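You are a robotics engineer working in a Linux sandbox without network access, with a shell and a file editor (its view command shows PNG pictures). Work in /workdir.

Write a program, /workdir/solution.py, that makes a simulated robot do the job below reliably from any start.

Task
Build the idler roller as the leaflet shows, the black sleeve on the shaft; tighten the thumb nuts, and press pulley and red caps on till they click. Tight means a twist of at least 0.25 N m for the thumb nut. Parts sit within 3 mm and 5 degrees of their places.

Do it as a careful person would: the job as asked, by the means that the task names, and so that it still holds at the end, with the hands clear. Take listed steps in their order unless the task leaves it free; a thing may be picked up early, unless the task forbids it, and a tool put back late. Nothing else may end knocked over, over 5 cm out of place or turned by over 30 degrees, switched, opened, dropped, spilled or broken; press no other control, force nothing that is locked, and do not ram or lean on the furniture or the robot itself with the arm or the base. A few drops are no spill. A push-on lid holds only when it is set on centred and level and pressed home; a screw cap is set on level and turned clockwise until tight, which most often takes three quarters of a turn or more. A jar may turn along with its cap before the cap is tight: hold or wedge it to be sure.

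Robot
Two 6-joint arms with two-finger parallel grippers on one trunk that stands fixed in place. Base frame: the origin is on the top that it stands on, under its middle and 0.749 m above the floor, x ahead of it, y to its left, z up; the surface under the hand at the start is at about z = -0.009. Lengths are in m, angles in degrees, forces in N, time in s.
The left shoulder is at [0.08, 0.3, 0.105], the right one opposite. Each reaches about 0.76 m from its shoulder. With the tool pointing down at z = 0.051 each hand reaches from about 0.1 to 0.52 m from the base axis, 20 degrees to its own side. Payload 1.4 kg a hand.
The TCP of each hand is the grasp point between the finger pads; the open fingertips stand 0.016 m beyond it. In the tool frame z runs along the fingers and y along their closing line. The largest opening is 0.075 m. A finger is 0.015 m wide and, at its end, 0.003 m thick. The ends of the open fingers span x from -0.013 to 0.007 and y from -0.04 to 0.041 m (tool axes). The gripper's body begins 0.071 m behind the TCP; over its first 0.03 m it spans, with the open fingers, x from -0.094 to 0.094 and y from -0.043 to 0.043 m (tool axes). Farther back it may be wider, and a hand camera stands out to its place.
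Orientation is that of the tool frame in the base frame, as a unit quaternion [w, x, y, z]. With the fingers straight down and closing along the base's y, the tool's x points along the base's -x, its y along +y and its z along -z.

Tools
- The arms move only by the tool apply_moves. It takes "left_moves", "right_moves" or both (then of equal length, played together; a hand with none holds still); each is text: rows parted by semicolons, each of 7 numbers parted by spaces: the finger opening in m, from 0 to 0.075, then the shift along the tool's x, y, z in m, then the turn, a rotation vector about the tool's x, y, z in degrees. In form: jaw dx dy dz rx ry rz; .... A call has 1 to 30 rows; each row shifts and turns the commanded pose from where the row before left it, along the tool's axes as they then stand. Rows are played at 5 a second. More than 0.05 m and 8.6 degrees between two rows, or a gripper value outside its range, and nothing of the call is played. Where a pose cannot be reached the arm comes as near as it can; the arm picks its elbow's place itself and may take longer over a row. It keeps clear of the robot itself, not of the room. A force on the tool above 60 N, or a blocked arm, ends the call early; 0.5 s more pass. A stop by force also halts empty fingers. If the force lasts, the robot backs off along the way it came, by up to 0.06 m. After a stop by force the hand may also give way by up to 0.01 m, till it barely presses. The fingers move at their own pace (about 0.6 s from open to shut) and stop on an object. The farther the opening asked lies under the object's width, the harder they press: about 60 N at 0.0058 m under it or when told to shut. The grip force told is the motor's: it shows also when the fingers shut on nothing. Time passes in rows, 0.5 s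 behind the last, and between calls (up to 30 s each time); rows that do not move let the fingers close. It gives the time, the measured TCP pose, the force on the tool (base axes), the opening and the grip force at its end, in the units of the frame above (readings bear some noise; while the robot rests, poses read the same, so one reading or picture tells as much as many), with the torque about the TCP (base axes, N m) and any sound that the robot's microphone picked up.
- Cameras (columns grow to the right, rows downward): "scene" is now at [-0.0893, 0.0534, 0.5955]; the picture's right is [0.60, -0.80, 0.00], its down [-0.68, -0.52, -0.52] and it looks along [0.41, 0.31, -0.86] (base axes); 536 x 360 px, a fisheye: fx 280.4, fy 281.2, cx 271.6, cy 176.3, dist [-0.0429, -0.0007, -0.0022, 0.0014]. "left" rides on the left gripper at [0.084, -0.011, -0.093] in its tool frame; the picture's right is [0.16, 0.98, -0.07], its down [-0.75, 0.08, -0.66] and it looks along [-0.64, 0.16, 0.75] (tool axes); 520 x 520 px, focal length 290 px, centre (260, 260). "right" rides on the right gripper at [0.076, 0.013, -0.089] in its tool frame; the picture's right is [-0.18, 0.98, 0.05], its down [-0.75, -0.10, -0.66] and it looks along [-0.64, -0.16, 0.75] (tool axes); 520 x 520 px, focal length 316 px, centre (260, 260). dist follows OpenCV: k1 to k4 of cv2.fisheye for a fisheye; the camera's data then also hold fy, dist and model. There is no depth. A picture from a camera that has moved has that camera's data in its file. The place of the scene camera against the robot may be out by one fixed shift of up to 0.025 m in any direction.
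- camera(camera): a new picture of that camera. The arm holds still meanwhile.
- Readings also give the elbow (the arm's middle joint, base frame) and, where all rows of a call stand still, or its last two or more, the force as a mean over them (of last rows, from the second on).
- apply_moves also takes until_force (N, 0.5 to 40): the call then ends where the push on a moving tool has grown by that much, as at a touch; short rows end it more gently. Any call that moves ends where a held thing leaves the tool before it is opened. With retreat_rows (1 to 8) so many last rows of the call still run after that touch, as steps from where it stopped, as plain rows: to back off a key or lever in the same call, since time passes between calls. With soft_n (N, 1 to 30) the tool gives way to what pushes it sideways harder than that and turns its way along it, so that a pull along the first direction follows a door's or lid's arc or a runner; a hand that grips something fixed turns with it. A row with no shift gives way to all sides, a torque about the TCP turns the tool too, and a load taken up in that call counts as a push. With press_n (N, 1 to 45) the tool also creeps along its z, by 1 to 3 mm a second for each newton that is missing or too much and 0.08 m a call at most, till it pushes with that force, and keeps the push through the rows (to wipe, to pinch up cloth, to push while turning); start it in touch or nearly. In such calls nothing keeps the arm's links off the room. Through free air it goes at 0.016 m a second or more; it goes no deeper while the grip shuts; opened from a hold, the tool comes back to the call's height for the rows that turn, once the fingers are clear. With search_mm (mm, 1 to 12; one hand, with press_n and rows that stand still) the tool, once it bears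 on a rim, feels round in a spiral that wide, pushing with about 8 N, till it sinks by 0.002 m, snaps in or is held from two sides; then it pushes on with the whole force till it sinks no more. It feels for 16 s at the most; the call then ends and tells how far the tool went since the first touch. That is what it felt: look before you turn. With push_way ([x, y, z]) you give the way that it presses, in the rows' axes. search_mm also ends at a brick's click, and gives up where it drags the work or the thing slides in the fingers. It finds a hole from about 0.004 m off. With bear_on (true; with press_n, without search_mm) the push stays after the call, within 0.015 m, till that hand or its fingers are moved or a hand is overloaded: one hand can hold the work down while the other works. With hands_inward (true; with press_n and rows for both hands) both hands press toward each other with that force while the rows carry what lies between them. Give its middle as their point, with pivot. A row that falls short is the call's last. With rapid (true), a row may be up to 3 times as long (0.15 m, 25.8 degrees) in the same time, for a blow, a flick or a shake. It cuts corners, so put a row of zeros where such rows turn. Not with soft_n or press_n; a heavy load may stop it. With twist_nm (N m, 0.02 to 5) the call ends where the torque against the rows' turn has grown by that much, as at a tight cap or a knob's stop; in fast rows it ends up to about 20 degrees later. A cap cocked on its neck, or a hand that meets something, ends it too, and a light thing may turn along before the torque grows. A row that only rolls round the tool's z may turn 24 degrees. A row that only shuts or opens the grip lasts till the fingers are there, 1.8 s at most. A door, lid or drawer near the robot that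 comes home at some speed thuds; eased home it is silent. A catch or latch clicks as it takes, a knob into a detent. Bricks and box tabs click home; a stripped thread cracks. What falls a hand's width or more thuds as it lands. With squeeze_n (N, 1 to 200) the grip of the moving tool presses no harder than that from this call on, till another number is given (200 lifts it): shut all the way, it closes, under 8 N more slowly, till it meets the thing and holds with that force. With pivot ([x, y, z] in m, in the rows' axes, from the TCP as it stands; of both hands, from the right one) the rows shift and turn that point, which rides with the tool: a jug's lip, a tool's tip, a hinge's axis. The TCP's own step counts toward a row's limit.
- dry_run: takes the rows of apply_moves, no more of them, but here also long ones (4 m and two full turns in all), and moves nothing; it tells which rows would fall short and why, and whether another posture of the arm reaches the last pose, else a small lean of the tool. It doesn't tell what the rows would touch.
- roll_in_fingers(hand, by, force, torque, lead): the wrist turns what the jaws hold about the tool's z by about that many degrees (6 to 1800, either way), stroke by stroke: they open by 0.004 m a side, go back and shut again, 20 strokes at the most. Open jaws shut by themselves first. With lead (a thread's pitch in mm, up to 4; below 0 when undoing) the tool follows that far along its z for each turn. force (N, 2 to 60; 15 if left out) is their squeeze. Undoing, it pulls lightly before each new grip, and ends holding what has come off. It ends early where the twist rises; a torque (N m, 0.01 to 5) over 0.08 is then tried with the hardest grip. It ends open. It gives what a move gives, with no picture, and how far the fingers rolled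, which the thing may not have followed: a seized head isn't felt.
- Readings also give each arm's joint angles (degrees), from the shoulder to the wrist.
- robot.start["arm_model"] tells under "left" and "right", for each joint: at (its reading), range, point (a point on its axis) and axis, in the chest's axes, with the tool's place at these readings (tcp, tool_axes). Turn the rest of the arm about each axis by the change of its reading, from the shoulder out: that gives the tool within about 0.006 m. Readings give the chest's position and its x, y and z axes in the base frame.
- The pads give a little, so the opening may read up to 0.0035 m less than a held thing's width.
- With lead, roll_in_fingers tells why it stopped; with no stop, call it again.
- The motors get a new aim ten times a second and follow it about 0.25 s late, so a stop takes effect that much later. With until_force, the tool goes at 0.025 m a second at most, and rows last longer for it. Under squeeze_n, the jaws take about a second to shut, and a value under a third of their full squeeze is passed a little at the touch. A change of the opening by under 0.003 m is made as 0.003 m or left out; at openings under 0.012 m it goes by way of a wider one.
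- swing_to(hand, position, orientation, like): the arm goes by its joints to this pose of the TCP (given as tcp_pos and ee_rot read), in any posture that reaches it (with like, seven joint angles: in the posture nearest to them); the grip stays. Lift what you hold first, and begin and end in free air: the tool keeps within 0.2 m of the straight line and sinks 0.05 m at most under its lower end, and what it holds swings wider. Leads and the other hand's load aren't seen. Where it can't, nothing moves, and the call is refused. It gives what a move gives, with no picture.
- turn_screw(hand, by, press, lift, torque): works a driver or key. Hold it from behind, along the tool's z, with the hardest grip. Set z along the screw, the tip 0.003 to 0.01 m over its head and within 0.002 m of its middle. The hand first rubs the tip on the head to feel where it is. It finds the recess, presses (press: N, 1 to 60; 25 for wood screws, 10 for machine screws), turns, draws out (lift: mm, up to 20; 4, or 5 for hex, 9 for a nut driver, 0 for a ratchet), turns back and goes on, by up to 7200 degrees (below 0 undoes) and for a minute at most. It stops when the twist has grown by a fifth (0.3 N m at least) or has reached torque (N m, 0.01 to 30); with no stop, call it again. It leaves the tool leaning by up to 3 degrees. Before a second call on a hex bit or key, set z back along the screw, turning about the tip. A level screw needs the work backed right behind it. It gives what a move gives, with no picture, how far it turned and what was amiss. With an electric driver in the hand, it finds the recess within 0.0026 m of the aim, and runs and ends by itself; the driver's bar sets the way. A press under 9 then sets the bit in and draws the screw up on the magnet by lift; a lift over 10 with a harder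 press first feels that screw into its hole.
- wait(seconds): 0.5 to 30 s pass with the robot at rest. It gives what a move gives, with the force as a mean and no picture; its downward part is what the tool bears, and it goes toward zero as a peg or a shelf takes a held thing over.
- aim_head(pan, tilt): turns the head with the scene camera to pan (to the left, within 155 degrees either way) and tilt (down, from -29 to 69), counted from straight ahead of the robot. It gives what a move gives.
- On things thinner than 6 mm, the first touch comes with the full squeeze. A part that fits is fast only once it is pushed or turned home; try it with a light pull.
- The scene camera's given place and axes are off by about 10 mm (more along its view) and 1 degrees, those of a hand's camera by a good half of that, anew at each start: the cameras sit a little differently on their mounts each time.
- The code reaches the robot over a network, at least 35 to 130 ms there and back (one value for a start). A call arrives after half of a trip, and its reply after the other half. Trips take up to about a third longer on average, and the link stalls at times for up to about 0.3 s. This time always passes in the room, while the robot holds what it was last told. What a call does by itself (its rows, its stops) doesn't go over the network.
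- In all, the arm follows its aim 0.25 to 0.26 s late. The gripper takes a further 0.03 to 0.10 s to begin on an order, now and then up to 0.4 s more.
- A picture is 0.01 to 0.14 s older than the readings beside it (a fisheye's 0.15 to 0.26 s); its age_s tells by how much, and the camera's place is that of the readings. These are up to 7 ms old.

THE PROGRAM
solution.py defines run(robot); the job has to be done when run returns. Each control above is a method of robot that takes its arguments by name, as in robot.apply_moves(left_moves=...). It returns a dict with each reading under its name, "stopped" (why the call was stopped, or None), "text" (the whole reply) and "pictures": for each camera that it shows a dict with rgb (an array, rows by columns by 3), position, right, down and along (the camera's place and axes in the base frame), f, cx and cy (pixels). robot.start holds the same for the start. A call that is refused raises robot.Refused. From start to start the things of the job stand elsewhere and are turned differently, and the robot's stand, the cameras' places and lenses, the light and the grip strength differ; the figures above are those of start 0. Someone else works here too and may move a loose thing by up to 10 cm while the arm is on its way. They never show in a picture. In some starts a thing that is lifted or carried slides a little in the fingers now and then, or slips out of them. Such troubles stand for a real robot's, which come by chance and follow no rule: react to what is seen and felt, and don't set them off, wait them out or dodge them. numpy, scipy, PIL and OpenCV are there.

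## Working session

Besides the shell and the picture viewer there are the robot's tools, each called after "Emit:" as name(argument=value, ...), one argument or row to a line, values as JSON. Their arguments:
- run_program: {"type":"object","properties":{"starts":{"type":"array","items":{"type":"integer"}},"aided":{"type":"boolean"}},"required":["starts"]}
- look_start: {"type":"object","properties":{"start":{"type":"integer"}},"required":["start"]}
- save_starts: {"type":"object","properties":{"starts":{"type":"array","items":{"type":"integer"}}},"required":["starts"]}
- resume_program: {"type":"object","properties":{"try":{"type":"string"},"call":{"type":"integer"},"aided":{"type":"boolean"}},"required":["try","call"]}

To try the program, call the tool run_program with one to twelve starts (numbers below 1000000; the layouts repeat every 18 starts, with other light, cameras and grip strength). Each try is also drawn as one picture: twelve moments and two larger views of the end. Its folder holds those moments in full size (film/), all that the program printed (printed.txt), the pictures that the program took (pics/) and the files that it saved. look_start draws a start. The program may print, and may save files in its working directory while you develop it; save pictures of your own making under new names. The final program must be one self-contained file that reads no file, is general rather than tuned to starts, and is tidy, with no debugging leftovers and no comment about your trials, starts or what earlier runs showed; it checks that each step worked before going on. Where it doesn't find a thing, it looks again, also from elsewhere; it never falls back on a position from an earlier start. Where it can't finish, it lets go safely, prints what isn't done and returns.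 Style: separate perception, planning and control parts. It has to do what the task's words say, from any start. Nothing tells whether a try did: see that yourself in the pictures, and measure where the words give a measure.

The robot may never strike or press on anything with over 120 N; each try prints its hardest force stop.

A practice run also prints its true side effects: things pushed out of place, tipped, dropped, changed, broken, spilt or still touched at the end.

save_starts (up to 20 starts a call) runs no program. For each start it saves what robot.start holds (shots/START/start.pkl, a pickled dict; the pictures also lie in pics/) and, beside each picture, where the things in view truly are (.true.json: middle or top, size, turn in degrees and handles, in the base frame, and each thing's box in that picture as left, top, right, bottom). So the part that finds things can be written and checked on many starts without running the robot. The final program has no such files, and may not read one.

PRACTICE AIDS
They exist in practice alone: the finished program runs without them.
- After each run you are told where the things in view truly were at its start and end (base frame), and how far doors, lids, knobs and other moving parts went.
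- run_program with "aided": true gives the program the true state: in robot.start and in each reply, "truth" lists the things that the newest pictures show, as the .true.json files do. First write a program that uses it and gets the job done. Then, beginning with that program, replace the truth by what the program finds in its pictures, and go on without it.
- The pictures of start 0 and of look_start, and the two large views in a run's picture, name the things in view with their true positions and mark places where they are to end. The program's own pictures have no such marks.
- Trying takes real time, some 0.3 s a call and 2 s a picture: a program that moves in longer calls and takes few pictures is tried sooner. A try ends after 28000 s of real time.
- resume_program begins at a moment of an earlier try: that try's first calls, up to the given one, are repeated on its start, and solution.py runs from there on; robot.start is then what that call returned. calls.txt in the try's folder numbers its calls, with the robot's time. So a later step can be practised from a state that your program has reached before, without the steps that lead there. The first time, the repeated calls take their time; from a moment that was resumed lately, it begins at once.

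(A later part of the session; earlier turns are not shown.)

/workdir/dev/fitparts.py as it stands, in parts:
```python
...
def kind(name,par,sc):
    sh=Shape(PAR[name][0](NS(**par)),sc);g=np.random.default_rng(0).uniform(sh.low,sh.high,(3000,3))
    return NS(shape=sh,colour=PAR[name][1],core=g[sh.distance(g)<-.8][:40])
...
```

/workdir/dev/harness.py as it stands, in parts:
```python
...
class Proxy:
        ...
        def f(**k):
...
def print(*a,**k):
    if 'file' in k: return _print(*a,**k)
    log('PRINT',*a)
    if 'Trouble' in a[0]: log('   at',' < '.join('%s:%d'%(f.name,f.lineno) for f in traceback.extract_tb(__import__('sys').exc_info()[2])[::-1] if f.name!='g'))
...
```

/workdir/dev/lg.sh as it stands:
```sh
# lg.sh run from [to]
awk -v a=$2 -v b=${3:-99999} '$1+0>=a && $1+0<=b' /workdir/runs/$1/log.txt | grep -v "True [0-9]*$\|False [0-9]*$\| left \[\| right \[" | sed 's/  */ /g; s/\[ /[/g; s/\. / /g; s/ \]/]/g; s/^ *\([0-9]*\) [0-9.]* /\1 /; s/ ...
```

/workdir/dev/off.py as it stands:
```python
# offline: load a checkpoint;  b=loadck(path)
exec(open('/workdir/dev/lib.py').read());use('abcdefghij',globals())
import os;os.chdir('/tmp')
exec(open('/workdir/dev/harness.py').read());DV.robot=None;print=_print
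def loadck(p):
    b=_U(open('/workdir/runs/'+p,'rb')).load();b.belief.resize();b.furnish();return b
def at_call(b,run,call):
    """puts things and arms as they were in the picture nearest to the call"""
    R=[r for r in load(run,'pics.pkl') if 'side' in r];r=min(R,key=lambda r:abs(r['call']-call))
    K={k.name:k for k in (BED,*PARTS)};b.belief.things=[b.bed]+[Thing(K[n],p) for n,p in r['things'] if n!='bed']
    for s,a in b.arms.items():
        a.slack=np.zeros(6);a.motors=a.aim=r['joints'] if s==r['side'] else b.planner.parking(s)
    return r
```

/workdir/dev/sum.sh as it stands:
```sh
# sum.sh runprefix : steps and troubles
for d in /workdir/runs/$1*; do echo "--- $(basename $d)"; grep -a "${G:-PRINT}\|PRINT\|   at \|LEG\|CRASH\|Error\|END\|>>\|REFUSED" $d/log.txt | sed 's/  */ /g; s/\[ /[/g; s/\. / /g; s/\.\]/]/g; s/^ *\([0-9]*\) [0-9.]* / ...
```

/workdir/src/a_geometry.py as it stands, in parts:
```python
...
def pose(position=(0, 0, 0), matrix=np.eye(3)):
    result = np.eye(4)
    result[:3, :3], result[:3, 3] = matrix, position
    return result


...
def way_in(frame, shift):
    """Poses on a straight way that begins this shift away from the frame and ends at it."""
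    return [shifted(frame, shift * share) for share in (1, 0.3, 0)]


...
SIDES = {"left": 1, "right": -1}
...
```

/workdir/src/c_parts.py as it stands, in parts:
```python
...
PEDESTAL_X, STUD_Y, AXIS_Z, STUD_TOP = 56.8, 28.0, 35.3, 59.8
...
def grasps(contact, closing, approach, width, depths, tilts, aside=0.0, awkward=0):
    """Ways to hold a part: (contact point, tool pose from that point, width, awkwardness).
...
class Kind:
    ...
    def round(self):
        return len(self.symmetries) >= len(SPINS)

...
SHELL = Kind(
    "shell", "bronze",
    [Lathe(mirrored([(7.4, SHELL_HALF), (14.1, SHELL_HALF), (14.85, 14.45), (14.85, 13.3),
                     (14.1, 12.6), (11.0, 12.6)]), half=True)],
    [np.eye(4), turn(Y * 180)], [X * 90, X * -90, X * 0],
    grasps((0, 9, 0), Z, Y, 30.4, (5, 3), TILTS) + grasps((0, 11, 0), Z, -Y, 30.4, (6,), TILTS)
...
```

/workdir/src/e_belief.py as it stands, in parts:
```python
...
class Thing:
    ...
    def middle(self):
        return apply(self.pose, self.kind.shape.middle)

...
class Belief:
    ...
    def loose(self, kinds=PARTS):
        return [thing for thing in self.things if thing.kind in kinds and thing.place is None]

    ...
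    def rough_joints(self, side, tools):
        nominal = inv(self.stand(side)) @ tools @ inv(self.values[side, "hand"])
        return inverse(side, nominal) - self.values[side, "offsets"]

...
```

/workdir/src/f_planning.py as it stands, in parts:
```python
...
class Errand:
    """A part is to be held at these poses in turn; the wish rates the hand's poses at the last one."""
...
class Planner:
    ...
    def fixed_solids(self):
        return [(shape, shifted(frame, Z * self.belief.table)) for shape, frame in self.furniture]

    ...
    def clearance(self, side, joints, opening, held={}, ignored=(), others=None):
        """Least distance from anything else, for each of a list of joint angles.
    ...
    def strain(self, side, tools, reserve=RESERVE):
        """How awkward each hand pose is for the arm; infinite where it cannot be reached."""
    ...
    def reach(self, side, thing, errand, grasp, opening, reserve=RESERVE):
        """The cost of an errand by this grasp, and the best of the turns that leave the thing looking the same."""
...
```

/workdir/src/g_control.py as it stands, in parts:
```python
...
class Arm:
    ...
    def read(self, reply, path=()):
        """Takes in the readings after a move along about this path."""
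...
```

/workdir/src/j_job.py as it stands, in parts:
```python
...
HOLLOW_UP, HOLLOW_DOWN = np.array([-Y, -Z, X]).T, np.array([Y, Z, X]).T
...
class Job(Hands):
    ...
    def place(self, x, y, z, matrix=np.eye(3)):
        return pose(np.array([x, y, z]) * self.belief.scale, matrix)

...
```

Emit:
run_program(
  starts=[0,1,2,3,4,6,9,10,12,14,16,17],
  aided=true,
)

```text
start 0: the program ran to its end; ended at 710 s after 521 calls; force stops 0; side effects: idler shaft is still touched; idler sleeve is still touched; idler pulley is still touched; picture: runs/049_start0/film.png
truly, at the start (base frame, m): bearing bed middle [0.358, 0.183, 0.019], turned -113.0 degrees; bearing shell middle [0.354, 0.536, 0.001], turned 80.0 degrees; bearing shell middle [0.345, 0.482, 0.001], turned 80.0 degrees; bearing shell middle [0.32, 0.425, 0.001], turned -7.0 degrees; bearing shell middle [0.344, 0.379, 0.001], turned 172.0 degrees; idler shaft middle [0.486, 0.431, 0.009], turned -10.0 degrees; roller sleeve middle [0.429, 0.487, 0.013], turned -10.0 degrees; bearing cap middle [0.365, -0.065, 0.006], turned -115.0 degrees; bearing cap middle [0.339, -0.131, 0.006], turned -81.0 degrees; belt pulley middle [0.41, 0.386, 0.013], turned -10.0 degrees; thumb nut middle [0.259, -0.026, 0.004], turned -122.0 degrees; thumb nut middle [0.241, -0.085, 0.004], turned 10.0 degrees; thumb nut middle [0.219, -0.14, 0.004], turned -173.0 degrees; thumb nut middle [0.184, -0.203, 0.004], turned -82.0 degrees; idler shaft tray middle [0.407, 0.443, 0.002], turned -100.0 degrees; idler cap tray middle [0.286, -0.131, -0.003], turned -105.0 degrees
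truly, at the end (base frame, m): bearing bed middle [0.358, 0.183, 0.019], turned -113.0 degrees; bearing shell middle [0.338, 0.134, 0.017], turned 67.0 degrees; bearing shell middle [0.379, 0.232, 0.017], turned 66.0 degrees; bearing shell middle [0.317, 0.414, 0.001], turned -7.0 degrees; bearing shell middle [0.34, 0.367, 0.001], turned 171.0 degrees; idler shaft middle [0.378, 0.232, 0.026], turned 180.0 degrees; roller sleeve middle [0.312, 0.078, 0.018], turned -22.0 degrees; belt pulley middle [0.405, 0.368, 0.015], turned 67.0 degrees; thumb nut middle [0.241, -0.085, 0.004], turned 10.0 degrees; thumb nut middle [0.219, -0.14, 0.004], turned -173.0 degrees; thumb nut middle [0.184, -0.203, 0.004], turned -82.0 degrees; idler shaft tray middle [0.404, 0.43, 0.002], turned -101.0 degrees; idler cap tray middle [0.286, -0.131, -0.003], turned -105.0 degrees; idler roller leaflet middle [0.622, 0.136, 0.123], turned -103.0 degrees

start 1: the program ran to its end; ended at 939 s after 724 calls; force stops 0; side effects: none; picture: runs/049_start1/film.png
truly, at the start (base frame, m): bearing bed middle [0.316, 0.326, 0.021], turned 106.0 degrees; bearing shell middle [0.116, 0.632, 0.002], turned 108.0 degrees; bearing shell middle [0.134, 0.576, 0.002], turned 108.0 degrees; bearing shell middle [0.134, 0.529, 0.002], turned -150.0 degrees; bearing shell middle [0.181, 0.473, 0.002], turned -113.0 degrees; idler shaft middle [0.292, 0.597, 0.01], turned 18.0 degrees; roller sleeve middle [0.21, 0.623, 0.015], turned 18.0 degrees; bearing cap middle [0.345, 0.04, 0.007], turned -100.0 degrees; bearing cap middle [0.377, -0.06, 0.007], turned 120.0 degrees; belt pulley middle [0.243, 0.517, 0.015], turned 18.0 degrees; thumb nut middle [0.261,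 0.014, 0.005], turned 112.0 degrees; thumb nut middle [0.284, -0.032, 0.005], turned -132.0 degrees; thumb nut middle [0.292, -0.098, 0.005], turned -164.0 degrees; thumb nut middle [0.296, -0.142, 0.005], turned -115.0 degrees; idler roller leaflet middle [0.558, 0.267, 0.123], turned -81.0 degrees; idler cap tray middle [0.33, -0.065, -0.002], turned -76.0 degrees
truly, at the end (base frame, m): bearing bed middle [0.317, 0.325, 0.021], turned 106.0 degrees; bearing shell middle [0.333, 0.27, 0.019], turned 106.0 degrees; bearing shell middle [0.302, 0.379, 0.019], turned 106.0 degrees; bearing shell middle [0.433, 0.344, -0.002], turned 96.0 degrees; bearing shell middle [0.333, 0.269, 0.034], turned 107.0 degrees; idler shaft middle [0.319, 0.321, 0.026], turned 16.0 degrees; roller sleeve middle [0.317, 0.326, 0.026], turned 16.0 degrees; bearing cap middle [0.345, 0.04, 0.007], turned -100.0 degrees; bearing cap middle [0.377, -0.06, 0.007], turned 120.0 degrees; belt pulley middle [0.34, 0.247, 0.026], turned 16.0 degrees; nipple cap middle [0.376, -0.14, 0.001], turned 142.0 degrees; thumb nut middle [0.261, 0.014, 0.005], turned 112.0 degrees; thumb nut middle [0.284, -0.032, 0.005], turned -132.0 degrees; thumb nut middle [0.292, -0.098, 0.005], turned -164.0 degrees; thumb nut middle [0.296, -0.142, 0.005], turned -115.0 degrees; idler roller leaflet middle [0.558, 0.267, 0.123], turned -81.0 degrees

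start 2: the program ran to its end; ended at 812 s after 622 calls; force stops 0; side effects: none; picture: runs/049_start2/film.png
truly, at the start (base frame, m): bearing bed middle [0.36, -0.157, 0.023], turned -102.0 degrees; bearing shell middle [0.218, 0.204, 0.006], turned 109.0 degrees; bearing shell middle [0.236, 0.153, 0.006], turned 109.0 degrees; bearing shell middle [0.263, 0.09, 0.006], turned -156.0 degrees; bearing shell middle [0.288, 0.047, 0.006], turned -51.0 degrees; idler shaft middle [0.382, 0.177, 0.013], turned 19.0 degrees; roller sleeve middle [0.305, 0.199, 0.018], turned 19.0 degrees; bearing cap middle [0.472, -0.395, 0.011], turned -72.0 degrees; bearing cap middle [0.478, -0.44, 0.011], turned -64.0 degrees; belt pulley middle [0.338, 0.102, 0.017], turned 19.0 degrees; nipple cap middle [0.442, -0.561, 0.005], turned -150.0 degrees; thumb nut middle [0.345, -0.417, 0.008], turned -102.0 degrees; thumb nut middle [0.357, -0.479, 0.008], turned -137.0 degrees; nipple cap middle [0.51, -0.54, 0.005], turned -162.0 degrees; thumb nut middle [0.361, -0.514, 0.008], turned 96.0 degrees; thumb nut middle [0.385, -0.555, 0.008], turned 85.0 degrees
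truly, at the end (base frame, m): bearing bed middle [0.36, -0.157, 0.023], turned -102.0 degrees; bearing shell middle [0.371, -0.106, 0.021], turned 78.0 degrees; bearing shell middle [0.349, -0.209, 0.021], turned 78.0 degrees; bearing shell middle [0.349, -0.209, 0.035], turned -102.0 degrees; bearing shell middle [0.371, -0.106, 0.035], turned -102.0 degrees; idler shaft middle [0.359, -0.162, 0.028], turned -12.0 degrees; roller sleeve middle [0.36, -0.157, 0.027], turned 168.0 degrees; bearing cap middle [0.37, -0.106, 0.04], turned -102.0 degrees; bearing cap middle [0.349, -0.209, 0.04], turned -102.0 degrees; belt pulley middle [0.344, -0.232, 0.028], turned 168.0 degrees; nipple cap middle [0.442, -0.561, 0.005], turned -150.0 degrees; thumb nut middle [0.345, -0.417, 0.009], turned -102.0 degrees; thumb nut middle [0.357, -0.48, 0.009], turned -137.0 degrees; nipple cap middle [0.51, -0.54, 0.005], turned -162.0 degrees; thumb nut middle [0.361, -0.514, 0.009], turned 96.0 degrees; thumb nut middle [0.385, -0.555, 0.009], turned 85.0 degrees

start 3: the program ran to its end; ended at 551 s after 361 calls; force stops 0; side effects: idler sleeve is still touched; picture: runs/049_start3/film.png
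truly, at the start (base frame, m): bearing bed middle [0.276, 0.097, 0.026], turned -83.0 degrees; bearing shell middle [0.227, 0.342, 0.009], turned -143.0 degrees; bearing shell middle [0.236, 0.299, 0.009], turned 33.0 degrees; idler shaft middle [0.374, 0.372, 0.016], turned -3.0 degrees; roller sleeve middle [0.312, 0.421, 0.021], turned 177.0 degrees; bearing cap middle [0.357, -0.149, 0.014], turned -35.0 degrees; bearing cap middle [0.365, -0.218, 0.014], turned 114.0 degrees; belt pulley middle [0.304, 0.319, 0.021], turned -3.0 degrees; nipple cap middle [0.351, -0.29, 0.009], turned -134.0 degrees; thumb nut middle [0.241, -0.15, 0.012], turned -171.0 degrees; thumb nut middle [0.261, -0.209, 0.012], turned -86.0 degrees; nipple cap middle [0.429, -0.268, 0.009], turned 6.0 degrees; thumb nut middle [0.269, -0.272, 0.012], turned -3.0 degrees; thumb nut middle [0.254, -0.35, 0.012], turned -164.0 degrees; idler cap tray middle [0.324, -0.246, 0.006], turned -81.0 degrees; idler shaft tray middle [0.295, 0.375, 0.01], turned -93.0 degrees
truly, at the end (base frame, m): bearing bed middle [0.276, 0.097, 0.026], turned -83.0 degrees; bearing shell middle [0.269, 0.149, 0.024], turned 97.0 degrees; bearing shell middle [0.282, 0.045, 0.024], turned 97.0 degrees; bearing shell middle [0.227, 0.342, 0.009], turned -143.0 degrees; bearing shell middle [0.236, 0.299, 0.009], turned 33.0 degrees; idler shaft middle [0.274, 0.108, 0.031], turned 7.0 degrees; roller sleeve middle [0.287, -0.015, 0.026], turned 7.0 degrees; bearing cap middle [0.357, -0.149, 0.014], turned -35.0 degrees; bearing cap middle [0.365, -0.218, 0.014], turned 114.0 degrees; belt pulley middle [0.304, 0.319, 0.021], turned -3.0 degrees; nipple cap middle [0.351, -0.29, 0.009], turned -134.0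 degrees; thumb nut middle [0.241, -0.15, 0.012], turned -171.0 degrees; thumb nut middle [0.261, -0.209, 0.012], turned -86.0 degrees; thumb nut middle [0.269, -0.272, 0.012], turned -3.0 degrees; thumb nut middle [0.254, -0.35, 0.012], turned -164.0 degrees; idler shaft tray middle [0.295, 0.375, 0.01], turned -93.0 degrees

start 4: the program ran to its end; ended at 936 s after 669 calls; force stops 0; side effects: the hand isn't clear of idler bed; picture: runs/049_start4/film.png
truly, at the start (base frame, m): bearing bed middle [0.328, 0.081, 0.028], turned -95.0 degrees; bearing shell middle [0.285, 0.381, 0.008], turned 92.0 degrees; bearing shell middle [0.282, 0.33, 0.009], turned 114.0 degrees; bearing shell middle [0.271, 0.269, 0.009], turned 67.0 degrees; idler shaft middle [0.448, 0.357, 0.016], turned -178.0 degrees; roller sleeve middle [0.375, 0.405, 0.021], turned -178.0 degrees; bearing cap middle [0.378, -0.202, 0.014], turned 43.0 degrees; bearing cap middle [0.353, -0.271, 0.014], turned -150.0 degrees; belt pulley middle [0.376, 0.292, 0.021], turned 2.0 degrees; nipple cap middle [0.327, -0.334, 0.007], turned -38.0 degrees; thumb nut middle [0.268, -0.171, 0.011], turned 73.0 degrees; thumb nut middle [0.274, -0.232, 0.011], turned 124.0 degrees; nipple cap middle [0.41, -0.33, 0.007], turned -151.0 degrees; thumb nut middle [0.267, -0.299, 0.011], turned 73.0 degrees; thumb nut middle [0.256, -0.363, 0.011], turned -113.0 degrees; idler shaft tray middle [0.36, 0.353, 0.009], turned -88.0 degrees
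truly, at the end (base frame, m): bearing bed middle [0.328, 0.081, 0.028], turned -95.0 degrees; bearing shell middle [0.323, 0.023, 0.025], turned 85.0 degrees; bearing shell middle [0.323, 0.023, 0.041], turned 85.0 degrees; bearing shell middle [0.333, 0.138, 0.041], turned 85.0 degrees; idler shaft middle [0.327, 0.075, 0.033], turned -5.0 degrees; roller sleeve middle [0.328, 0.08, 0.032], turned 175.0 degrees; bearing cap middle [0.333, 0.138, 0.046], turned -95.0 degrees; bearing cap middle [0.323, 0.023, 0.046], turned 85.0 degrees; belt pulley middle [0.321, -0.004, 0.033], turned 175.0 degrees; thumb nut middle [0.268, -0.171, 0.011], turned 73.0 degrees; thumb nut middle [0.274, -0.232, 0.011], turned 124.0 degrees; thumb nut middle [0.267, -0.299, 0.011], turned 73.0 degrees; thumb nut middle [0.256, -0.363, 0.011], turned -113.0 degrees; idler shaft tray middle [0.36, 0.353, 0.009], turned -88.0 degrees; idler roller leaflet middle [0.6, 0.089, 0.129], turned -103.0 degrees; idler cap tray middle [0.318, -0.283, 0.004], turned -95.0 degrees

start 6: the program ran to its end; ended at 912 s after 658 calls; force stops 0; side effects: none; picture: runs/049_start6/film.png
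truly, at the start (base frame, m): bearing bed middle [0.365, 0.018, 0.023], turned -117.0 degrees; bearing shell middle [0.406, 0.475, 0.005], turned 69.0 degrees; bearing shell middle [0.386, 0.424, 0.005], turned 69.0 degrees; bearing shell middle [0.379, 0.38, 0.005], turned 170.0 degrees; bearing shell middle [0.325, 0.339, 0.005], turned -102.0 degrees; idler shaft middle [0.514, 0.345, 0.012], turned -21.0 degrees; roller sleeve middle [0.469, 0.412, 0.017], turned -21.0 degrees; bearing cap middle [0.36, -0.187, 0.01], turned -70.0 degrees; bearing cap middle [0.352, -0.239, 0.01], turned 124.0 degrees; belt pulley middle [0.43, 0.317, 0.017], turned -21.0 degrees; thumb nut middle [0.256, -0.129, 0.008], turned -76.0 degrees; thumb nut middle [0.267, -0.167, 0.008], turned -125.0 degrees; nipple cap middle [0.373, -0.321, 0.005], turned 9.0 degrees; thumb nut middle [0.235, -0.239, 0.008], turned -77.0 degrees; thumb nut middle [0.238, -0.287, 0.008], turned 149.0 degrees; idler shaft tray middle [0.439, 0.374, 0.006], turned -111.0 degrees
truly, at the end (base frame, m): bearing bed middle [0.365, 0.018, 0.023], turned -117.0 degrees; bearing shell middle [0.341, -0.03, 0.021], turned 63.0 degrees; bearing shell middle [0.389, 0.066, 0.035], turned 63.0 degrees; bearing shell middle [0.34, -0.03, 0.035], turned -117.0 degrees; idler shaft middle [0.363, 0.013, 0.027], turned -27.0 degrees; roller sleeve middle [0.365, 0.017, 0.027], turned -27.0 degrees; bearing cap middle [0.388, 0.065, 0.04], turned 63.0 degrees; bearing cap middle [0.341, -0.03, 0.04], turned -117.0 degrees; belt pulley middle [0.33, -0.052, 0.027], turned 153.0 degrees; thumb nut middle [0.256, -0.129, 0.008], turned -76.0 degrees; thumb nut middle [0.267, -0.167, 0.008], turned -125.0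 degrees; thumb nut middle [0.235, -0.239, 0.008], turned -77.0 degrees; thumb nut middle [0.238, -0.287, 0.008], turned 149.0 degrees; idler roller leaflet middle [0.588, -0.135, 0.127], turned -100.0 degrees; idler shaft tray middle [0.439, 0.375, 0.006], turned -111.0 degrees; idler cap tray middle [0.316, -0.234, 0.002], turned -101.0 degrees

start 9: the program ran to its end; ended at 835 s after 645 calls; force stops 0; side effects: the hand isn't clear of idler bed; picture: runs/049_start9/film.png
truly, at the start (base frame, m): bearing bed middle [0.38, 0.138, 0.02], turned -119.0 degrees; bearing shell middle [0.554, 0.485, 0.003], turned 57.0 degrees; bearing shell middle [0.524, 0.439, 0.003], turned 57.0 degrees; bearing shell middle [0.499, 0.378, 0.003], turned 27.0 degrees; bearing shell middle [0.456, 0.349, 0.003], turned 4.0 degrees; idler shaft middle [0.632, 0.337, 0.01], turned -34.0 degrees; roller sleeve middle [0.603, 0.411, 0.015], turned -34.0 degrees; bearing cap middle [0.333, -0.046, 0.008], turned -139.0 degrees; bearing cap middle [0.291, -0.095, 0.008], turned -161.0 degrees; belt pulley middle [0.545, 0.326, 0.015], turned -33.0 degrees; thumb nut middle [0.232, 0.009, 0.006], turned 5.0 degrees; thumb nut middle [0.181, -0.025, 0.006], turned -8.0 degrees; thumb nut middle [0.149, -0.062, 0.006], turned -13.0 degrees; thumb nut middle [0.147, -0.099, 0.006], turned -24.0 degrees; idler shaft tray middle [0.565, 0.379, 0.004], turned -123.0 degrees; idler cap tray middle [0.232, -0.075, 0.0], turned -128.0 degrees
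truly, at the end (base frame, m): bearing bed middle [0.38, 0.138, 0.02], turned -119.0 degrees; bearing shell middle [0.354, 0.092, 0.018], turned 61.0 degrees; bearing shell middle [0.405, 0.184, 0.032], turned -119.0 degrees; bearing shell middle [0.354, 0.092, 0.032], turned -119.0 degrees; idler shaft middle [0.379, 0.136, 0.025], turned 151.0 degrees; roller sleeve middle [0.38, 0.139, 0.025], turned -29.0 degrees; bearing cap middle [0.405, 0.184, 0.038], turned -120.0 degrees; bearing cap middle [0.354, 0.092, 0.038], turned -119.0 degrees; belt pulley middle [0.344, 0.073, 0.025], turned 150.0 degrees; thumb nut middle [0.232, 0.009, 0.006], turned 5.0 degrees; thumb nut middle [0.181, -0.025, 0.006], turned -8.0 degrees; thumb nut middle [0.149, -0.062, 0.006], turned -13.0 degrees; thumb nut middle [0.147, -0.099, 0.006], turned -24.0 degrees; idler roller leaflet middle [0.55, -0.055, 0.125], turned -122.0 degrees; idler shaft tray middle [0.565, 0.379, 0.004], turned -123.0 degrees; idler cap tray middle [0.232, -0.075, 0.0], turned -128.0 degrees

start 10: the program ran to its end; ended at 200 s after 145 calls; force stops 0; side effects: none; picture: runs/049_start10/film.png
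truly, at the start (base frame, m): bearing bed middle [0.302, 0.182, 0.021], turned -90.0 degrees; bearing shell middle [0.19, 0.532, 0.004], turned 74.0 degrees; bearing shell middle [0.215, 0.471, 0.004], turned 88.0 degrees; bearing shell middle [0.197, 0.428, 0.004], turned 78.0 degrees; bearing shell middle [0.189, 0.372, 0.004], turned 138.0 degrees; idler shaft middle [0.359, 0.439, 0.011], turned -2.0 degrees; roller sleeve middle [0.297, 0.487, 0.016], turned 178.0 degrees; bearing cap middle [0.402, -0.078, 0.009], turned 146.0 degrees; bearing cap middle [0.407, -0.136, 0.009], turned -52.0 degrees; belt pulley middle [0.291, 0.385, 0.016], turned -2.0 degrees; nipple cap middle [0.402, -0.209, 0.003], turned -179.0 degrees; thumb nut middle [0.3, -0.1, 0.007], turned 54.0 degrees; thumb nut middle [0.311, -0.135, 0.007], turned 135.0 degrees; nipple cap middle [0.478, -0.196, 0.003], turned -57.0 degrees; thumb nut middle [0.329, -0.18, 0.007], turned -26.0 degrees; thumb nut middle [0.336, -0.23, 0.007], turned -5.0 degrees
truly, at the end (base frame, m): bearing bed middle [0.302, 0.182, 0.021], turned -90.0 degrees; bearing shell middle [0.19, 0.532, 0.004], turned 74.0 degrees; bearing shell middle [0.302, 0.129, 0.019], turned 90.0 degrees; bearing shell middle [0.197, 0.428, 0.004], turned 78.0 degrees; bearing shell middle [0.189, 0.372, 0.004], turned 138.0 degrees; idler shaft middle [0.359, 0.439, 0.011], turned -2.0 degrees; roller sleeve middle [0.297, 0.487, 0.016], turned 178.0 degrees; bearing cap middle [0.402, -0.078, 0.009], turned 146.0 degrees; bearing cap middle [0.407, -0.136, 0.009], turned -52.0 degrees; belt pulley middle [0.291, 0.385, 0.016], turned -2.0 degrees; thumb nut middle [0.3, -0.1, 0.007], turned 54.0 degrees; thumb nut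 middle [0.311, -0.135, 0.007], turned 135.0 degrees; thumb nut middle [0.329, -0.18, 0.007], turned -26.0 degrees; thumb nut middle [0.336, -0.23, 0.007], turned -5.0 degrees; idler shaft tray middle [0.281, 0.442, 0.005], turned -92.0 degrees; idler cap tray middle [0.376, -0.154, 0.0], turned -81.0 degrees

start 12: the program ran to its end; ended at 540 s after 376 calls; force stops 0; side effects: idler sleeve is still touched; picture: runs/049_start12/film.png
truly, at the start (base frame, m): bearing bed middle [0.243, -0.221, 0.025], turned -107.0 degrees; bearing shell middle [0.168, 0.14, 0.008], turned 84.0 degrees; bearing shell middle [0.195, 0.088, 0.007], turned 94.0 degrees; bearing shell middle [0.177, 0.04, 0.008], turned 67.0 degrees; bearing shell middle [0.22, -0.016, 0.008], turned -173.0 degrees; idler shaft middle [0.343, 0.072, 0.015], turned 4.0 degrees; roller sleeve middle [0.274, 0.113, 0.019], turned 4.0 degrees; bearing cap middle [0.274, -0.434, 0.012], turned 80.0 degrees; belt pulley middle [0.28, 0.011, 0.019], turned 4.0 degrees; thumb nut middle [0.178, -0.527, 0.01], turned 162.0 degrees; thumb nut middle [0.147, -0.614, 0.01], turned -49.0 degrees; idler roller leaflet middle [0.505, -0.395, 0.13], turned -94.0 degrees; idler shaft tray middle [0.264, 0.066, 0.008], turned -86.0 degrees; idler cap tray middle [0.23, -0.522, 0.003], turned -99.0 degrees
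truly, at the end (base frame, m): bearing bed middle [0.243, -0.221, 0.025], turned -107.0 degrees; bearing shell middle [0.258, -0.171, 0.023], turned 73.0 degrees; bearing shell middle [0.227, -0.271, 0.023], turned -107.0 degrees; bearing shell middle [0.176, 0.04, 0.008], turned 66.0 degrees; bearing shell middle [0.22, -0.017, 0.008], turned -173.0 degrees; idler shaft middle [0.245, -0.214, 0.03], turned 163.0 degrees; roller sleeve middle [0.205, -0.339, 0.03], turned 162.0 degrees; bearing cap middle [0.274, -0.434, 0.012], turned 80.0 degrees; bearing cap middle [0.301, -0.502, 0.012], turned 169.0 degrees; belt pulley middle [0.281, 0.01, 0.019], turned 4.0 degrees; nipple cap middle [0.215, -0.589, 0.007], turned 171.0 degrees; thumb nut middle [0.198, -0.407, 0.01], turned 137.0 degrees; thumb nut middle [0.186, -0.473, 0.01], turned 63.0 degrees; nipple cap middle [0.285, -0.591, 0.007], turned -119.0 degrees; thumb nut middle [0.178, -0.527, 0.01], turned 162.0 degrees; thumb nut middle [0.147, -0.614, 0.01], turned -49.0 degrees

start 14: the program ran to its end; ended at 840 s after 624 calls; force stops 0; side effects: idler bed is still touched; idler shell2 is still touched; picture: runs/049_start14/film.png
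truly, at the start (base frame, m): bearing bed middle [0.314, -0.187, 0.021], turned -90.0 degrees; bearing shell middle [0.222, 0.218, 0.002], turned 93.0 degrees; bearing shell middle [0.225, 0.16, 0.002], turned 93.0 degrees; bearing shell middle [0.248, 0.108, 0.002], turned 99.0 degrees; bearing shell middle [0.241, 0.052, 0.002], turned 142.0 degrees; idler shaft middle [0.386, 0.14, 0.01], turned 3.0 degrees; roller sleeve middle [0.313, 0.186, 0.015], turned 3.0 degrees; bearing cap middle [0.387, -0.414, 0.007], turned 90.0 degrees; bearing cap middle [0.39, -0.482, 0.007], turned 83.0 degrees; belt pulley middle [0.317, 0.074, 0.015], turned 3.0 degrees; nipple cap middle [0.381, -0.531, 0.001], turned -118.0 degrees; thumb nut middle [0.283, -0.383, 0.004], turned -166.0 degrees; thumb nut middle [0.297, -0.441, 0.004], turned -39.0 degrees; nipple cap middle [0.41, -0.518, 0.001], turned -141.0 degrees; thumb nut middle [0.288, -0.523, 0.004], turned -145.0 degrees; thumb nut middle [0.281, -0.581, 0.004], turned -149.0 degrees
truly, at the end (base frame, m): bearing bed middle [0.314, -0.187, 0.021], turned -90.0 degrees; bearing shell middle [0.314, -0.129, 0.019], turned -90.0 degrees; bearing shell middle [0.314, -0.245, 0.019], turned -90.0 degrees; bearing shell middle [0.314, -0.246, 0.035], turned 88.0 degrees; bearing shell middle [0.241, 0.052, 0.002], turned 142.0 degrees; idler shaft middle [0.314, -0.192, 0.026], turned 180.0 degrees; roller sleeve middle [0.314, -0.185, 0.026], turned 180.0 degrees; bearing cap middle [0.387, -0.414, 0.007], turned 90.0 degrees; bearing cap middle [0.39, -0.482, 0.007], turned 83.0 degrees; belt pulley middle [0.314, -0.271, 0.026], turned 0.0 degrees; thumb nut middle [0.283, -0.383, 0.004], turned -166.0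 degrees; thumb nut middle [0.297, -0.441, 0.004], turned -39.0 degrees; thumb nut middle [0.281, -0.581, 0.004], turned -149.0 degrees; idler cap tray middle [0.344, -0.476, -0.003], turned -90.0 degrees; idler roller leaflet middle [0.608, -0.194, 0.123], turned -91.0 degrees; idler shaft tray middle [0.301, 0.134, 0.003], turned -87.0 degrees

start 16: the program ran to its end; ended at 1034 s after 783 calls; force stops 0; side effects: none; picture: runs/049_start16/film.png
truly, at the start (base frame, m): bearing bed middle [0.384, 0.113, 0.026], turned -148.0 degrees; bearing shell middle [0.596, 0.433, 0.007], turned 47.0 degrees; bearing shell middle [0.556, 0.391, 0.007], turned 47.0 degrees; bearing shell middle [0.519, 0.324, 0.007], turned 110.0 degrees; bearing shell middle [0.465, 0.307, 0.007], turned -31.0 degrees; idler shaft middle [0.651, 0.265, 0.015], turned -43.0 degrees; roller sleeve middle [0.633, 0.347, 0.02], turned -43.0 degrees; bearing cap middle [0.248, -0.085, 0.012], turned 68.0 degrees; bearing cap middle [0.22, -0.14, 0.012], turned -128.0 degrees; belt pulley middle [0.558, 0.269, 0.02], turned -43.0 degrees; thumb nut middle [0.193, -0.029, 0.01], turned 19.0 degrees; thumb nut middle [0.169, -0.056, 0.01], turned 64.0 degrees; thumb nut middle [0.124, -0.105, 0.01], turned -65.0 degrees; thumb nut middle [0.079, -0.165, 0.01], turned -35.0 degrees; idler shaft tray middle [0.589, 0.321, 0.008], turned -133.0 degrees; idler cap tray middle [0.185, -0.119, 0.003], turned -129.0 degrees
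truly, at the end (base frame, m): bearing bed middle [0.384, 0.112, 0.026], turned -148.0 degrees; bearing shell middle [0.43, 0.142, 0.039], turned 32.0 degrees; bearing shell middle [0.337, 0.082, 0.039], turned 32.0 degrees; idler shaft middle [0.379, 0.11, 0.03], turned 122.0 degrees; roller sleeve middle [0.382, 0.112, 0.03], turned 122.0 degrees; bearing cap middle [0.337, 0.082, 0.044], turned 32.0 degrees; bearing cap middle [0.22, -0.14, 0.012], turned -128.0 degrees; belt pulley middle [0.315, 0.069, 0.03], turned 122.0 degrees; nipple cap middle [0.191, -0.169, 0.006], turned 98.0 degrees; thumb nut middle [0.193, -0.029, 0.01], turned 19.0 degrees; thumb nut middle [0.169, -0.056, 0.01], turned 64.0 degrees; nipple cap middle [0.195, -0.198, 0.006], turned -44.0 degrees; thumb nut middle [0.124, -0.105, 0.01], turned -65.0 degrees; thumb nut middle [0.079, -0.165, 0.01], turned -35.0 degrees; idler cap tray middle [0.185, -0.119, 0.003], turned -129.0 degrees; idler roller leaflet middle [0.559, -0.088, 0.129], turned -136.0 degrees

start 17: the program ran to its end; ended at 760 s after 556 calls; force stops 0; side effects: none; picture: runs/049_start17/film.png
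truly, at the start (base frame, m): bearing bed middle [0.347, 0.16, 0.028], turned -108.0 degrees; bearing shell middle [0.456, 0.59, 0.008], turned 74.0 degrees; bearing shell middle [0.439, 0.533, 0.008], turned 74.0 degrees; bearing shell middle [0.419, 0.473, 0.009], turned 121.0 degrees; bearing shell middle [0.419, 0.422, 0.009], turned -69.0 degrees; idler shaft middle [0.585, 0.461, 0.016], turned -16.0 degrees; roller sleeve middle [0.531, 0.529, 0.021], turned 164.0 degrees; bearing cap middle [0.25, -0.069, 0.013], turned -145.0 degrees; bearing cap middle [0.215, -0.108, 0.013], turned 29.0 degrees; belt pulley middle [0.498, 0.421, 0.021], turned -16.0 degrees; thumb nut middle [0.166, 0.012, 0.011], turned 56.0 degrees; thumb nut middle [0.15, -0.022, 0.011], turned 139.0 degrees; thumb nut middle [0.102, -0.066, 0.011], turned -151.0 degrees; thumb nut middle [0.092, -0.131, 0.011], turned 176.0 degrees; idler cap tray middle [0.173, -0.086, 0.003], turned -123.0 degrees; idler roller leaflet middle [0.59, 0.042, 0.13], turned -123.0 degrees
truly, at the end (base frame, m): bearing bed middle [0.27, 0.217, 0.028], turned -100.0 degrees; bearing shell middle [0.268, 0.237, 0.015], turned 61.0 degrees; bearing shell middle [0.268, 0.159, 0.033], turned 81.0 degrees; bearing shell middle [0.419, 0.473, 0.009], turned 121.0 degrees; bearing shell middle [0.418, 0.422, 0.009], turned -69.0 degrees; idler shaft middle [0.267, 0.219, 0.031], turned 170.0 degrees; roller sleeve middle [0.248, 0.103, 0.025], turned 130.0 degrees; bearing cap middle [0.25, -0.069, 0.013], turned -145.0 degrees; bearing cap middle [0.215, -0.108, 0.013], turned 29.0 degrees; belt pulley middle [0.497, 0.422, 0.021], turned -16.0 degrees; thumb nut middle [0.166, 0.012, 0.011], turned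 56.0 degrees; thumb nut middle [0.15, -0.022, 0.011], turned 139.0 degrees; thumb nut middle [0.102, -0.066, 0.011], turned -151.0 degrees; thumb nut middle [0.092, -0.131, 0.011], turned 176.0 degrees; idler cap tray middle [0.173, -0.086, 0.003], turned -123.0 degrees; idler roller leaflet middle [0.59, 0.042, 0.13], turned -123.0 degrees
```

```bash
cd /workdir; W=210 G="AIM" sh dev/sum.sh 049 | grep -v "LEG\|heard: snap" | sed 's/PRINT Trouble with//; s/ < persist.*//; s/:[0-9]* </ </g'
```

```text
--- 049_start0
43 AIM right [-0.1 1.7 -2.4 -0.1 0.1 0.8] [-0.1 1.2 -1 -0.2 0.1 0.8]
108 AIM left [0.1 2.2 -3.1 2 -0.7 1.1] [0.1 2 -2 1.5 -0.7 0.9]
160  the left lower shell: the shell is not where it was.
160 at see < take < fetch < lay_lower_shell:2342
274  the sleeve: the fingers do not get round the sleeve.
274 at take < fetch < thread < slide_on_sleeve:2424
423  the sleeve: the sleeve does not sit at its place.
423 at confirm < leave < slide_on_sleeve:2445
438  the sleeve: a pose is out of reach.
438 at joints < glide < take < fetch < thread < slide_on_sleeve:2424
521  the sleeve: the shaft is not seen at its place.
521 at touch < behind_head < thread < slide_on_sleeve:2424
521 END cpu 50.45
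--- 049_start1
436  setting on the pulley: the pulley cannot be lined up.
436 at align < thread < set_on_pulley:2449
616  the right upper shell: the shell does not go down on the shaft.
616 at lay_upper_shell:2481
621 >> apply_moves {} stopped in row 5 (left hand): the held thing left the tool; the commanded pose is now the measured one
630  the right upper shell: the shell is not where it was.
630 at see < set_down < free_hands:2258
699  the left upper shell: no hand can bring a shell to its place.
699 at fetch < lay_upper_shell:2478
708  the left upper shell: no hand can bring a shell to its place.
708 at fetch < lay_upper_shell:2478
716  the left upper shell: no hand can bring a shell to its place.
716 at fetch < lay_upper_shell:2478
724  the left upper shell: no hand can bring a shell to its place.
724 at fetch < lay_upper_shell:2478
724 END cpu 57.06
--- 049_start10
116  the left lower shell: no hand can bring a shell to its place.
116 at fetch < lay_lower_shell:2342
128  the left lower shell: the shell lies otherwise than it seemed.
128 at take < fetch < lay_lower_shell:2342
134  the left lower shell: no hand can bring a shell to its place.
134 at fetch < lay_lower_shell:2342
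145  the left lower shell: the shell lies otherwise than it seemed.
145 at take < fetch < lay_lower_shell:2342
145 END cpu 18.02
--- 049_start12
144  the shaft: the shaft lies otherwise than it seemed.
144 at take < fetch < lay_shaft:2352
148 AIM right [-0.3 1.6 -1.3 0.8 -0.9 0.7] [-0.4 0.8 0.2 -1.3 -0.9 0.8]
153 AIM right [0 2.3 -3 0.4 0.9 -0.8] [0.1 1.6 -1.1 0.3 0.8 -0.8]
192  the shaft: the shaft does not sit at its place.
192 at confirm < leave < lay_shaft:2356
252  the sleeve: the bed is not where it was.
252 at see < align < thread < slide_on_sleeve:2424
293  the sleeve: the bed is not where it was.
293 at see < align < thread < slide_on_sleeve:2424
335  the sleeve: the bed is not where it was.
335 at see < align < thread < slide_on_sleeve:2424
376  the sleeve: the bed is not where it was.
376 at see < align < thread < slide_on_sleeve:2424
376 END cpu 34.89
--- 049_start14
127 AIM right [-0.2 -1.3 -1.5 1 0.1 0.1] [-0.1 -1.3 -1.2 -0 0.1 0.1]
224  the sleeve: a pose is out of reach.
224 at joints < glide < take < fetch < thread < slide_on_sleeve:2424
460  the right upper shell: the shell does not go down on the shaft.
460 at lay_upper_shell:2481
481  the right upper shell: the shell is not where it was.
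481 at see < take < fetch < lay_upper_shell:2478
568  the right upper shell: the shell does not go down on the shaft.
568 at lay_upper_shell:2481
624  the right upper shell: the shell does not go down on the shaft.
624 at lay_upper_shell:2481
624 END cpu 42.87
--- 049_start16
190 >> apply_moves {} stopped in row 8 (left hand): the held thing left the tool; the commanded pose is now the measured one
190  the left lower shell: stopped in row 8 (left hand): the held thing left the tool; the commanded pose is now the measured one.
190 at call < call < play < play < follow < travel < bring < fetch < lay_lower_shell:2342
266  the shaft: the shaft lies otherwise than it seemed.
266 at take < fetch < lay_shaft:2352
555  the right upper shell: no free way for the right arm.
555 at route < park < travel < take < fetch < lay_upper_shell:2478
608 >> apply_moves {} stopped in row 14 (left hand): the held thing left the tool; the commanded pose is now the measured one
608  the right upper shell: stopped in row 14 (left hand): the held thing left the tool; the commanded pose is now the measured one.
608 at call < call < play < play < follow < travel < bring < fetch < lay_upper_shell:2478
765  the left bearing cap: the left arm has no room where it should go.
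765 at route < travel < take < fetch < set_on_cap:2487
771  the left bearing cap: the left arm has no room where it should go.
771 at route < travel < take < fetch < set_on_cap:2487
777  the left bearing cap: the left arm has no room where it should go.
777 at route < travel < take < fetch < set_on_cap:2487
783  the left bearing cap: the left arm has no room where it should go.
783 at route < travel < take < fetch < set_on_cap:2487
783 END cpu 71.33
--- 049_start17
168  the shaft: a pose is out of reach.
168 at joints < glide < take < fetch < lay_shaft:2352
350  the sleeve: the sleeve cannot be lined up.
350 at align < thread < slide_on_sleeve:2424
504  the sleeve: the sleeve does not go onto the shaft.
504 at thread < slide_on_sleeve:2424
524  the sleeve: the sleeve is not where it was.
524 at see < set_down < free_hands:2258
556  the sleeve: the sleeve is not where it was.
556 at see < take < fetch < thread < slide_on_sleeve:2424
556 END cpu 41.86
--- 049_start2
123  the right lower shell: the shell is not where it was.
123 at see < align < hover < lay_lower_shell:2343
216  the shaft: no hand can bring a shaft to its place.
216 at fetch < lay_shaft:2352
622 END cpu 46.57
--- 049_start3
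224  the sleeve: the left hand cannot get at the shaft.
224 at touch < behind_head < thread < slide_on_sleeve:2424
270  the sleeve: the left hand cannot get at the shaft.
270 at touch < behind_head < thread < slide_on_sleeve:2424
316  the sleeve: the left hand cannot get at the shaft.
316 at touch < behind_head < thread < slide_on_sleeve:2424
361  the sleeve: the left hand cannot get at the shaft.
361 at touch < behind_head < thread < slide_on_sleeve:2424
361 END cpu 59.36
--- 049_start4
586 >> apply_moves {} stopped in row 5 (right hand): the held thing left the tool; the commanded pose is now the measured one
586  the left bearing cap: stopped in row 5 (right hand): the held thing left the tool; the commanded pose is now the measured one.
586 at call < call < play < play < follow < glide < lift < take < fetch < set_on_cap:2487
669 END cpu 62.27
--- 049_start6
151  the shaft: the shaft lies otherwise than it seemed.
151 at take < fetch < lay_shaft:2352
658 END cpu 52.07
--- 049_start9
170 AIM left [0.3 1.7 -3 1.2 0.4 0.6] [0.3 1.2 -1.9 0.6 0.4 0.6]
525  the left upper shell: the shell does not go down on the shaft.
525 at lay_upper_shell:2481
645 END cpu 45.37
```

```bash
cd /workdir && W=150 sh dev/lg.sh 049_start14 217 224;echo; W=150 sh dev/lg.sh 049_start17 162 168; echo; W=150 sh dev/lg.sh 049_start10 114 145 | grep "BETTER\|LEG\|PRINT\|shell"| head -50; grep -a "^ *[0-9]* *[0-9.]*    [a-z]" runs/049_start10/log.txt | grep -a "shell" | grep -av " p[0-9]" | cut -c1-120
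```

```text
220 bed s0.76 v0.72 [-0.8 -1.6 0.1 0.2 -0.1 -0.5] m4
220 shaft s0.82 v0.77 [-0.1 3.4 0 -0.3 -0 -0] m3
220 measure True shaft [-14.2 -0.3 36.4]
220 TRUTH shaft [-15 0 36.] 180.0 90 belief [-14.2 -0.3 36.4]
220 == RESULT 3 True she[-57 0 29.]/1 she[57 -0 29.]/1 sha[-15 0 36.]/90 bed [0.314, -0.187, 0.021] -90.0
220 == CHECKPOINT the shaft cpu 20.15
220 == STEP 4 the sleeve
223 sleeve s0.85 v1.00 [-0.2 3.3 -0.2 -1 7.8 -0.3] m3
224 sleeve s0.86 v1.00 [0 0.1 -0.1 -0.5 3.6 -0] m0
224 PRINT Trouble with the sleeve: a pose is out of reach.
224 at joints:1081 < glide:1646 < take:2114 < fetch:2165 < thread:2383 < slide_on_sleeve:2424 < persist:2309

168 settle False 8 [-5.4 -5 -9.7 -3.4 1.8 0.6]
168 PRINT Trouble with the shaft: a pose is out of reach.
168 at joints:1081 < glide:1646 < take:2117 < fetch:2165 < lay_shaft:2352 < persist:2309

116 shell s0.88 v0.56 [0.6 0.1 -0.8 -0.1 0.3 -0.1] m0
116 measure True shell [52.9 0.5 32.2]
116 TRUTH shell [53 -0 26.] 90.0 0 belief [52.9 0.5 25.3]
116 == CHECKPOINT the right lower shell cpu 13.95
116 == STEP 2 the left lower shell
116 PRINT Trouble with the left lower shell: no hand can bring a shell to its place.
116 at fetch:2163 < lay_lower_shell:2342 < persist:2309
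125 shell s0.81 v1.00 [0.1 -0 -0 0 0.1 0] m0
125 shell s0.79 v1.00 [-0.1 -0.2 -0.5 -0.2 0.4 0.1] m0
125 shell s0.68 v1.00 [-3.3 0.7 -1.4 2.1 8.2 0.2] m2
128 shell s0.57 v1.00 [-0.6 1.2 -0.6 -0.2 -1.8 -0.5] m2
128 BETTER shell 0.57 [5 -1 -13 39 172 2.]
128 shell s0.69 v1.00 [0 -0.1 -0.1 0.3 -0.1 -0.2] m0
128 PRINT Trouble with the left lower shell: the shell lies otherwise than it seemed.
128 at take:2111 < fetch:2165 < lay_lower_shell:2342 < persist:2309
134 PRINT Trouble with the left lower shell: no hand can bring a shell to its place.
134 at fetch:2163 < lay_lower_shell:2342 < persist:2309
142 shell s0.79 v1.00 [0.1 -0.1 0.1 0.1 0.1 -0] m0
142 shell s0.65 v1.00 [-3.1 0.5 -1.7 1.7 7 -0.1] m2
142 shell s0.66 v1.00 [-1.1 -0.9 1.3 0.8 4.2 -3.1] m1
145 shell s0.56 v1.00 [-1 0.9 -0.2 -0.2 -1.4 -0.3] m1
145 BETTER shell 0.56 [5 -1 -13 39 173 1.]
145 shell s0.72 v1.00 [0.1 -0.1 -0.1 0.2 -0.1 -0.2] m0
145 PRINT Trouble with the left lower shell: the shell lies otherwise than it seemed.
145 at take:2111 < fetch:2165 < lay_lower_shell:2342 < persist:2309
  81  118.3    shell [225.7 466.7   4.9] [ 0.06  1.   -0.  ] -0.97 False
  81  118.3    shell [201.7 528.5   5.2] [-0.29 -0.96  0.  ] -0.97 False
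  81  118.3    shell [198.  367.5   4.8] [ 0.73 -0.68 -0.  ] 1.0 False
  81  118.3    shell [206.6 423.7   4.8] [ 0.23  0.97 -0.  ] 1.0 False
 116  160.7    at fetch:2163 < lay_lower_shell:2342 < persist:2309
 128  177.5    at take:2111 < fetch:2165 < lay_lower_shell:2342 < persist:2309
 134  186.8    at fetch:2163 < lay_lower_shell:2342 < persist:2309
 145  200.3    at take:2111 < fetch:2165 < lay_lower_shell:2342 < persist:2309
```

```bash
cd /workdir && cat > /tmp/t6.py <<'E'
exec(open('/workdir/dev/off.py').read())
b=loadck('049_start10/ck0116.pkl');P=b.planner
seat=b.place(-PEDESTAL_X,0,AXIS_Z,HOLLOW_UP);E=Errand([b.bed.pose@p for p in way_in(seat,Z*30)]);T=b.belief.loose([SHELL])
for s in SIDES:
    print(s,'end',np.array([P.reach(s,T[0],E,g,w+8)[0] for g,w in zip(SHELL.grasps,SHELL.widths)]).round())
print('take',np.array([P.reach('left',T[0],Errand(way_in(T[0].pose,Z*45)),g,w+11)[0] for g,w in zip(SHELL.grasps,SHELL.widths)]).round())
for k in (6,10,14):
  for sy in SHELL.symmetries:
    tool=E.stations[-1]@sy@SHELL.grasps[k];q=b.belief.rough_joints('left',tool);print(k,q.round(),P.strain('left',tool[None]),P.clearance('left',[q],37,others=()))
print([(t.kind.name,t.middle.round()) for t in b.belief.things if t.middle[1]>0]);print([(f[:3,3].round(),s.high) for s,f in P.fixed_solids()])
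E
python /tmp/t6.py; python dev/show.py 049_start10 4 300 125 128:shell:3 049_start0 268 272
```

```text
left end [ 5.  5.  4.  4.  2.  2.  1.  1.  0.  0.  0.  0.  0.  0.  1.  1. inf inf inf inf inf inf inf inf inf inf inf inf inf inf inf inf inf inf]
right end [inf inf inf inf inf inf inf inf inf inf inf inf inf inf inf inf inf inf inf inf inf inf inf inf inf inf inf inf inf inf inf inf inf inf]
take [inf inf inf inf inf inf inf inf inf inf inf inf inf inf inf inf inf inf inf inf inf inf inf inf inf inf inf inf inf inf inf inf inf inf]
6 [ -14.   11.   26.  -15.   -4. -167.] [inf] [7.27]
6 [-17.  -8.  45. -54.   7.  16.] [0.99] [7.31]
10 [ -19.   -8.   45.  -35.    1. -162.] [inf] [7.42]
10 [-14.  10.  26. -35.   2.  13.] [0.] [7.5]
14 [ -25.  -24.   63.  -56.    9. -157.] [inf] [7.42]
14 [-12.  29.   8. -15.  -2.  10.] [0.36] [7.4]
[('bed', array([307., 174.,  22.])), ('shell', array([307., 121.,  19.])), ('shell', array([202., 529.,   5.])), ('shaft', array([371., 433.,  11.])), ('sleeve', array([309., 483.,  16.])), ('shell', array([198., 368.,   4.])), ('shell', array([207., 424.,   4.])), ('pulley', array([302., 380.,  16.]))]
[(array([615., 111.,  -7.]), array([215.,  96., 275.])), (array([615., 111.,  -7.]), array([1499.06,  295.94,  999.66])), (array([ 371., -163.,   -7.]), array([136.38, 121.06,  13.91])), (array([290., 435.,  -7.]), array([111.46, 123.42,  13.9 ]))]
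```

View /workdir/v/a.png

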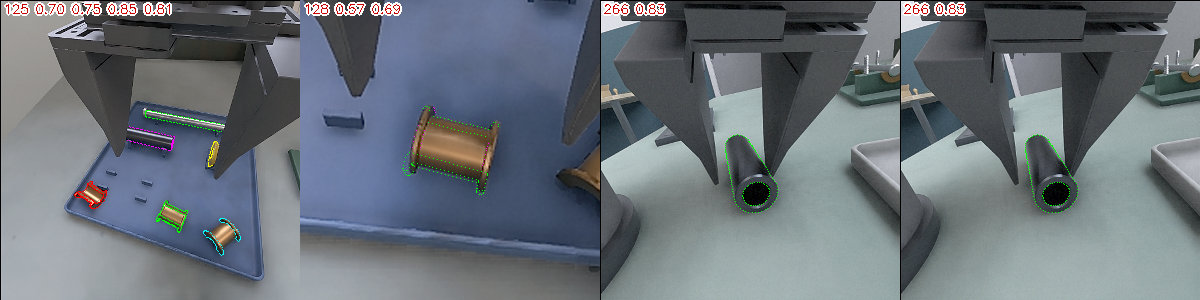

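```bash
cd /workdir && for s in 0 1 2 3 4 6 9 12 14 16 17; do echo "$s: $(grep -a 'LEG sleeve\|LEG pulley' runs/049_start$s/log.txt | sed 's/  */ /g; s/\[ /[/g; s/\. / /g; s/\.\]/]/g; s/^ *\([0-9]*\) [0-9.]* LEG/\1/' | grep right | tr '\n' ';')"; done; W=120 sh dev/lg.sh 049_start12 236 252 | grep -v "sleeve s\|shaft"; python dev/show.py 049_start12 4 330 237 239 251 049_start17 300 320 349 049_start0 330 422
```

```text
0: 254 sleeve [119 31 3] right [2] None;285 sleeve [119 31 3] right [5] [210 90 3];319 sleeve [210 90 3] right [2] None;479 sleeve [111 33 3] right [2] None;
1: 214 sleeve [107 -35 4] right [12] None;354 pulley [206 125 12] right [26] None;459 pulley [204 129 12] right [26] None;
2: 277 sleeve [321 193 16] right [4] None;359 pulley [353 95 17] right [28] None;
3: 197 sleeve [119 62 9] right [4] None;245 sleeve [118 64 9] right [4] None;291 sleeve [116 63 9] right [4] None;337 sleeve [113 64 9] right [4] None;
4: 210 sleeve [156 0 8] right [4] None;322 pulley [149 1 17] right [28] None;
6: 228 sleeve [125 1 8] right [4] None;335 pulley [239 26 15] right [28] None;
9: 217 sleeve [244 149 6] right [2] None;328 pulley [420 25 13] right [28] None;
12: 227 sleeve [270 117 21] right [5] None;270 sleeve [271 115 20] right [5] None;311 sleeve [270 113 20] right [5] None;352 sleeve [270 113 20] right [5] None;
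14: 220 sleeve [305 190 16] right [4] None;230 sleeve [305 193 16] right [3] None;305 pulley [313 78 16] right [28] None;
16: 354 sleeve [421 2 9] right [3] None;472 pulley [418 2 17] right [28] None;
17: 240 sleeve [210 91 11] right [2] None;372 sleeve [213 94 10] right [2] None;548 sleeve [254 99 10] right [2] None;
240 settle True 4 [-0.3 -0.1 0.4 -0.9 0.1 0.2]
241 grip 21.5 22.35 [-0.4 0 0.5 0 0 0]
246 bed s0.83 v0.25 [-0.5 -0.3 -0.2 -0 0 0] m0
247 bed s0.84 v0.25 [0 -0 0 0 -0.1 -0] m0
249 bed s0.86 v0.21 [-0.6 0.4 -0.1 -0 0.1 0] m2
251 bed NOT SEEN s0.80 v0.11 [-0.2 0.2 0.1 -0 -0 -0] m1
252 bed NOT SEEN s0.86 v0.11 [-0.5 0.4 0.1 0 -0 0.2] m0
252 PRINT Trouble with the sleeve: the bed is not where it was.
252 at see:2063 < align:2201 < thread:2391 < slide_on_sleeve:2424 < persist:2309
```

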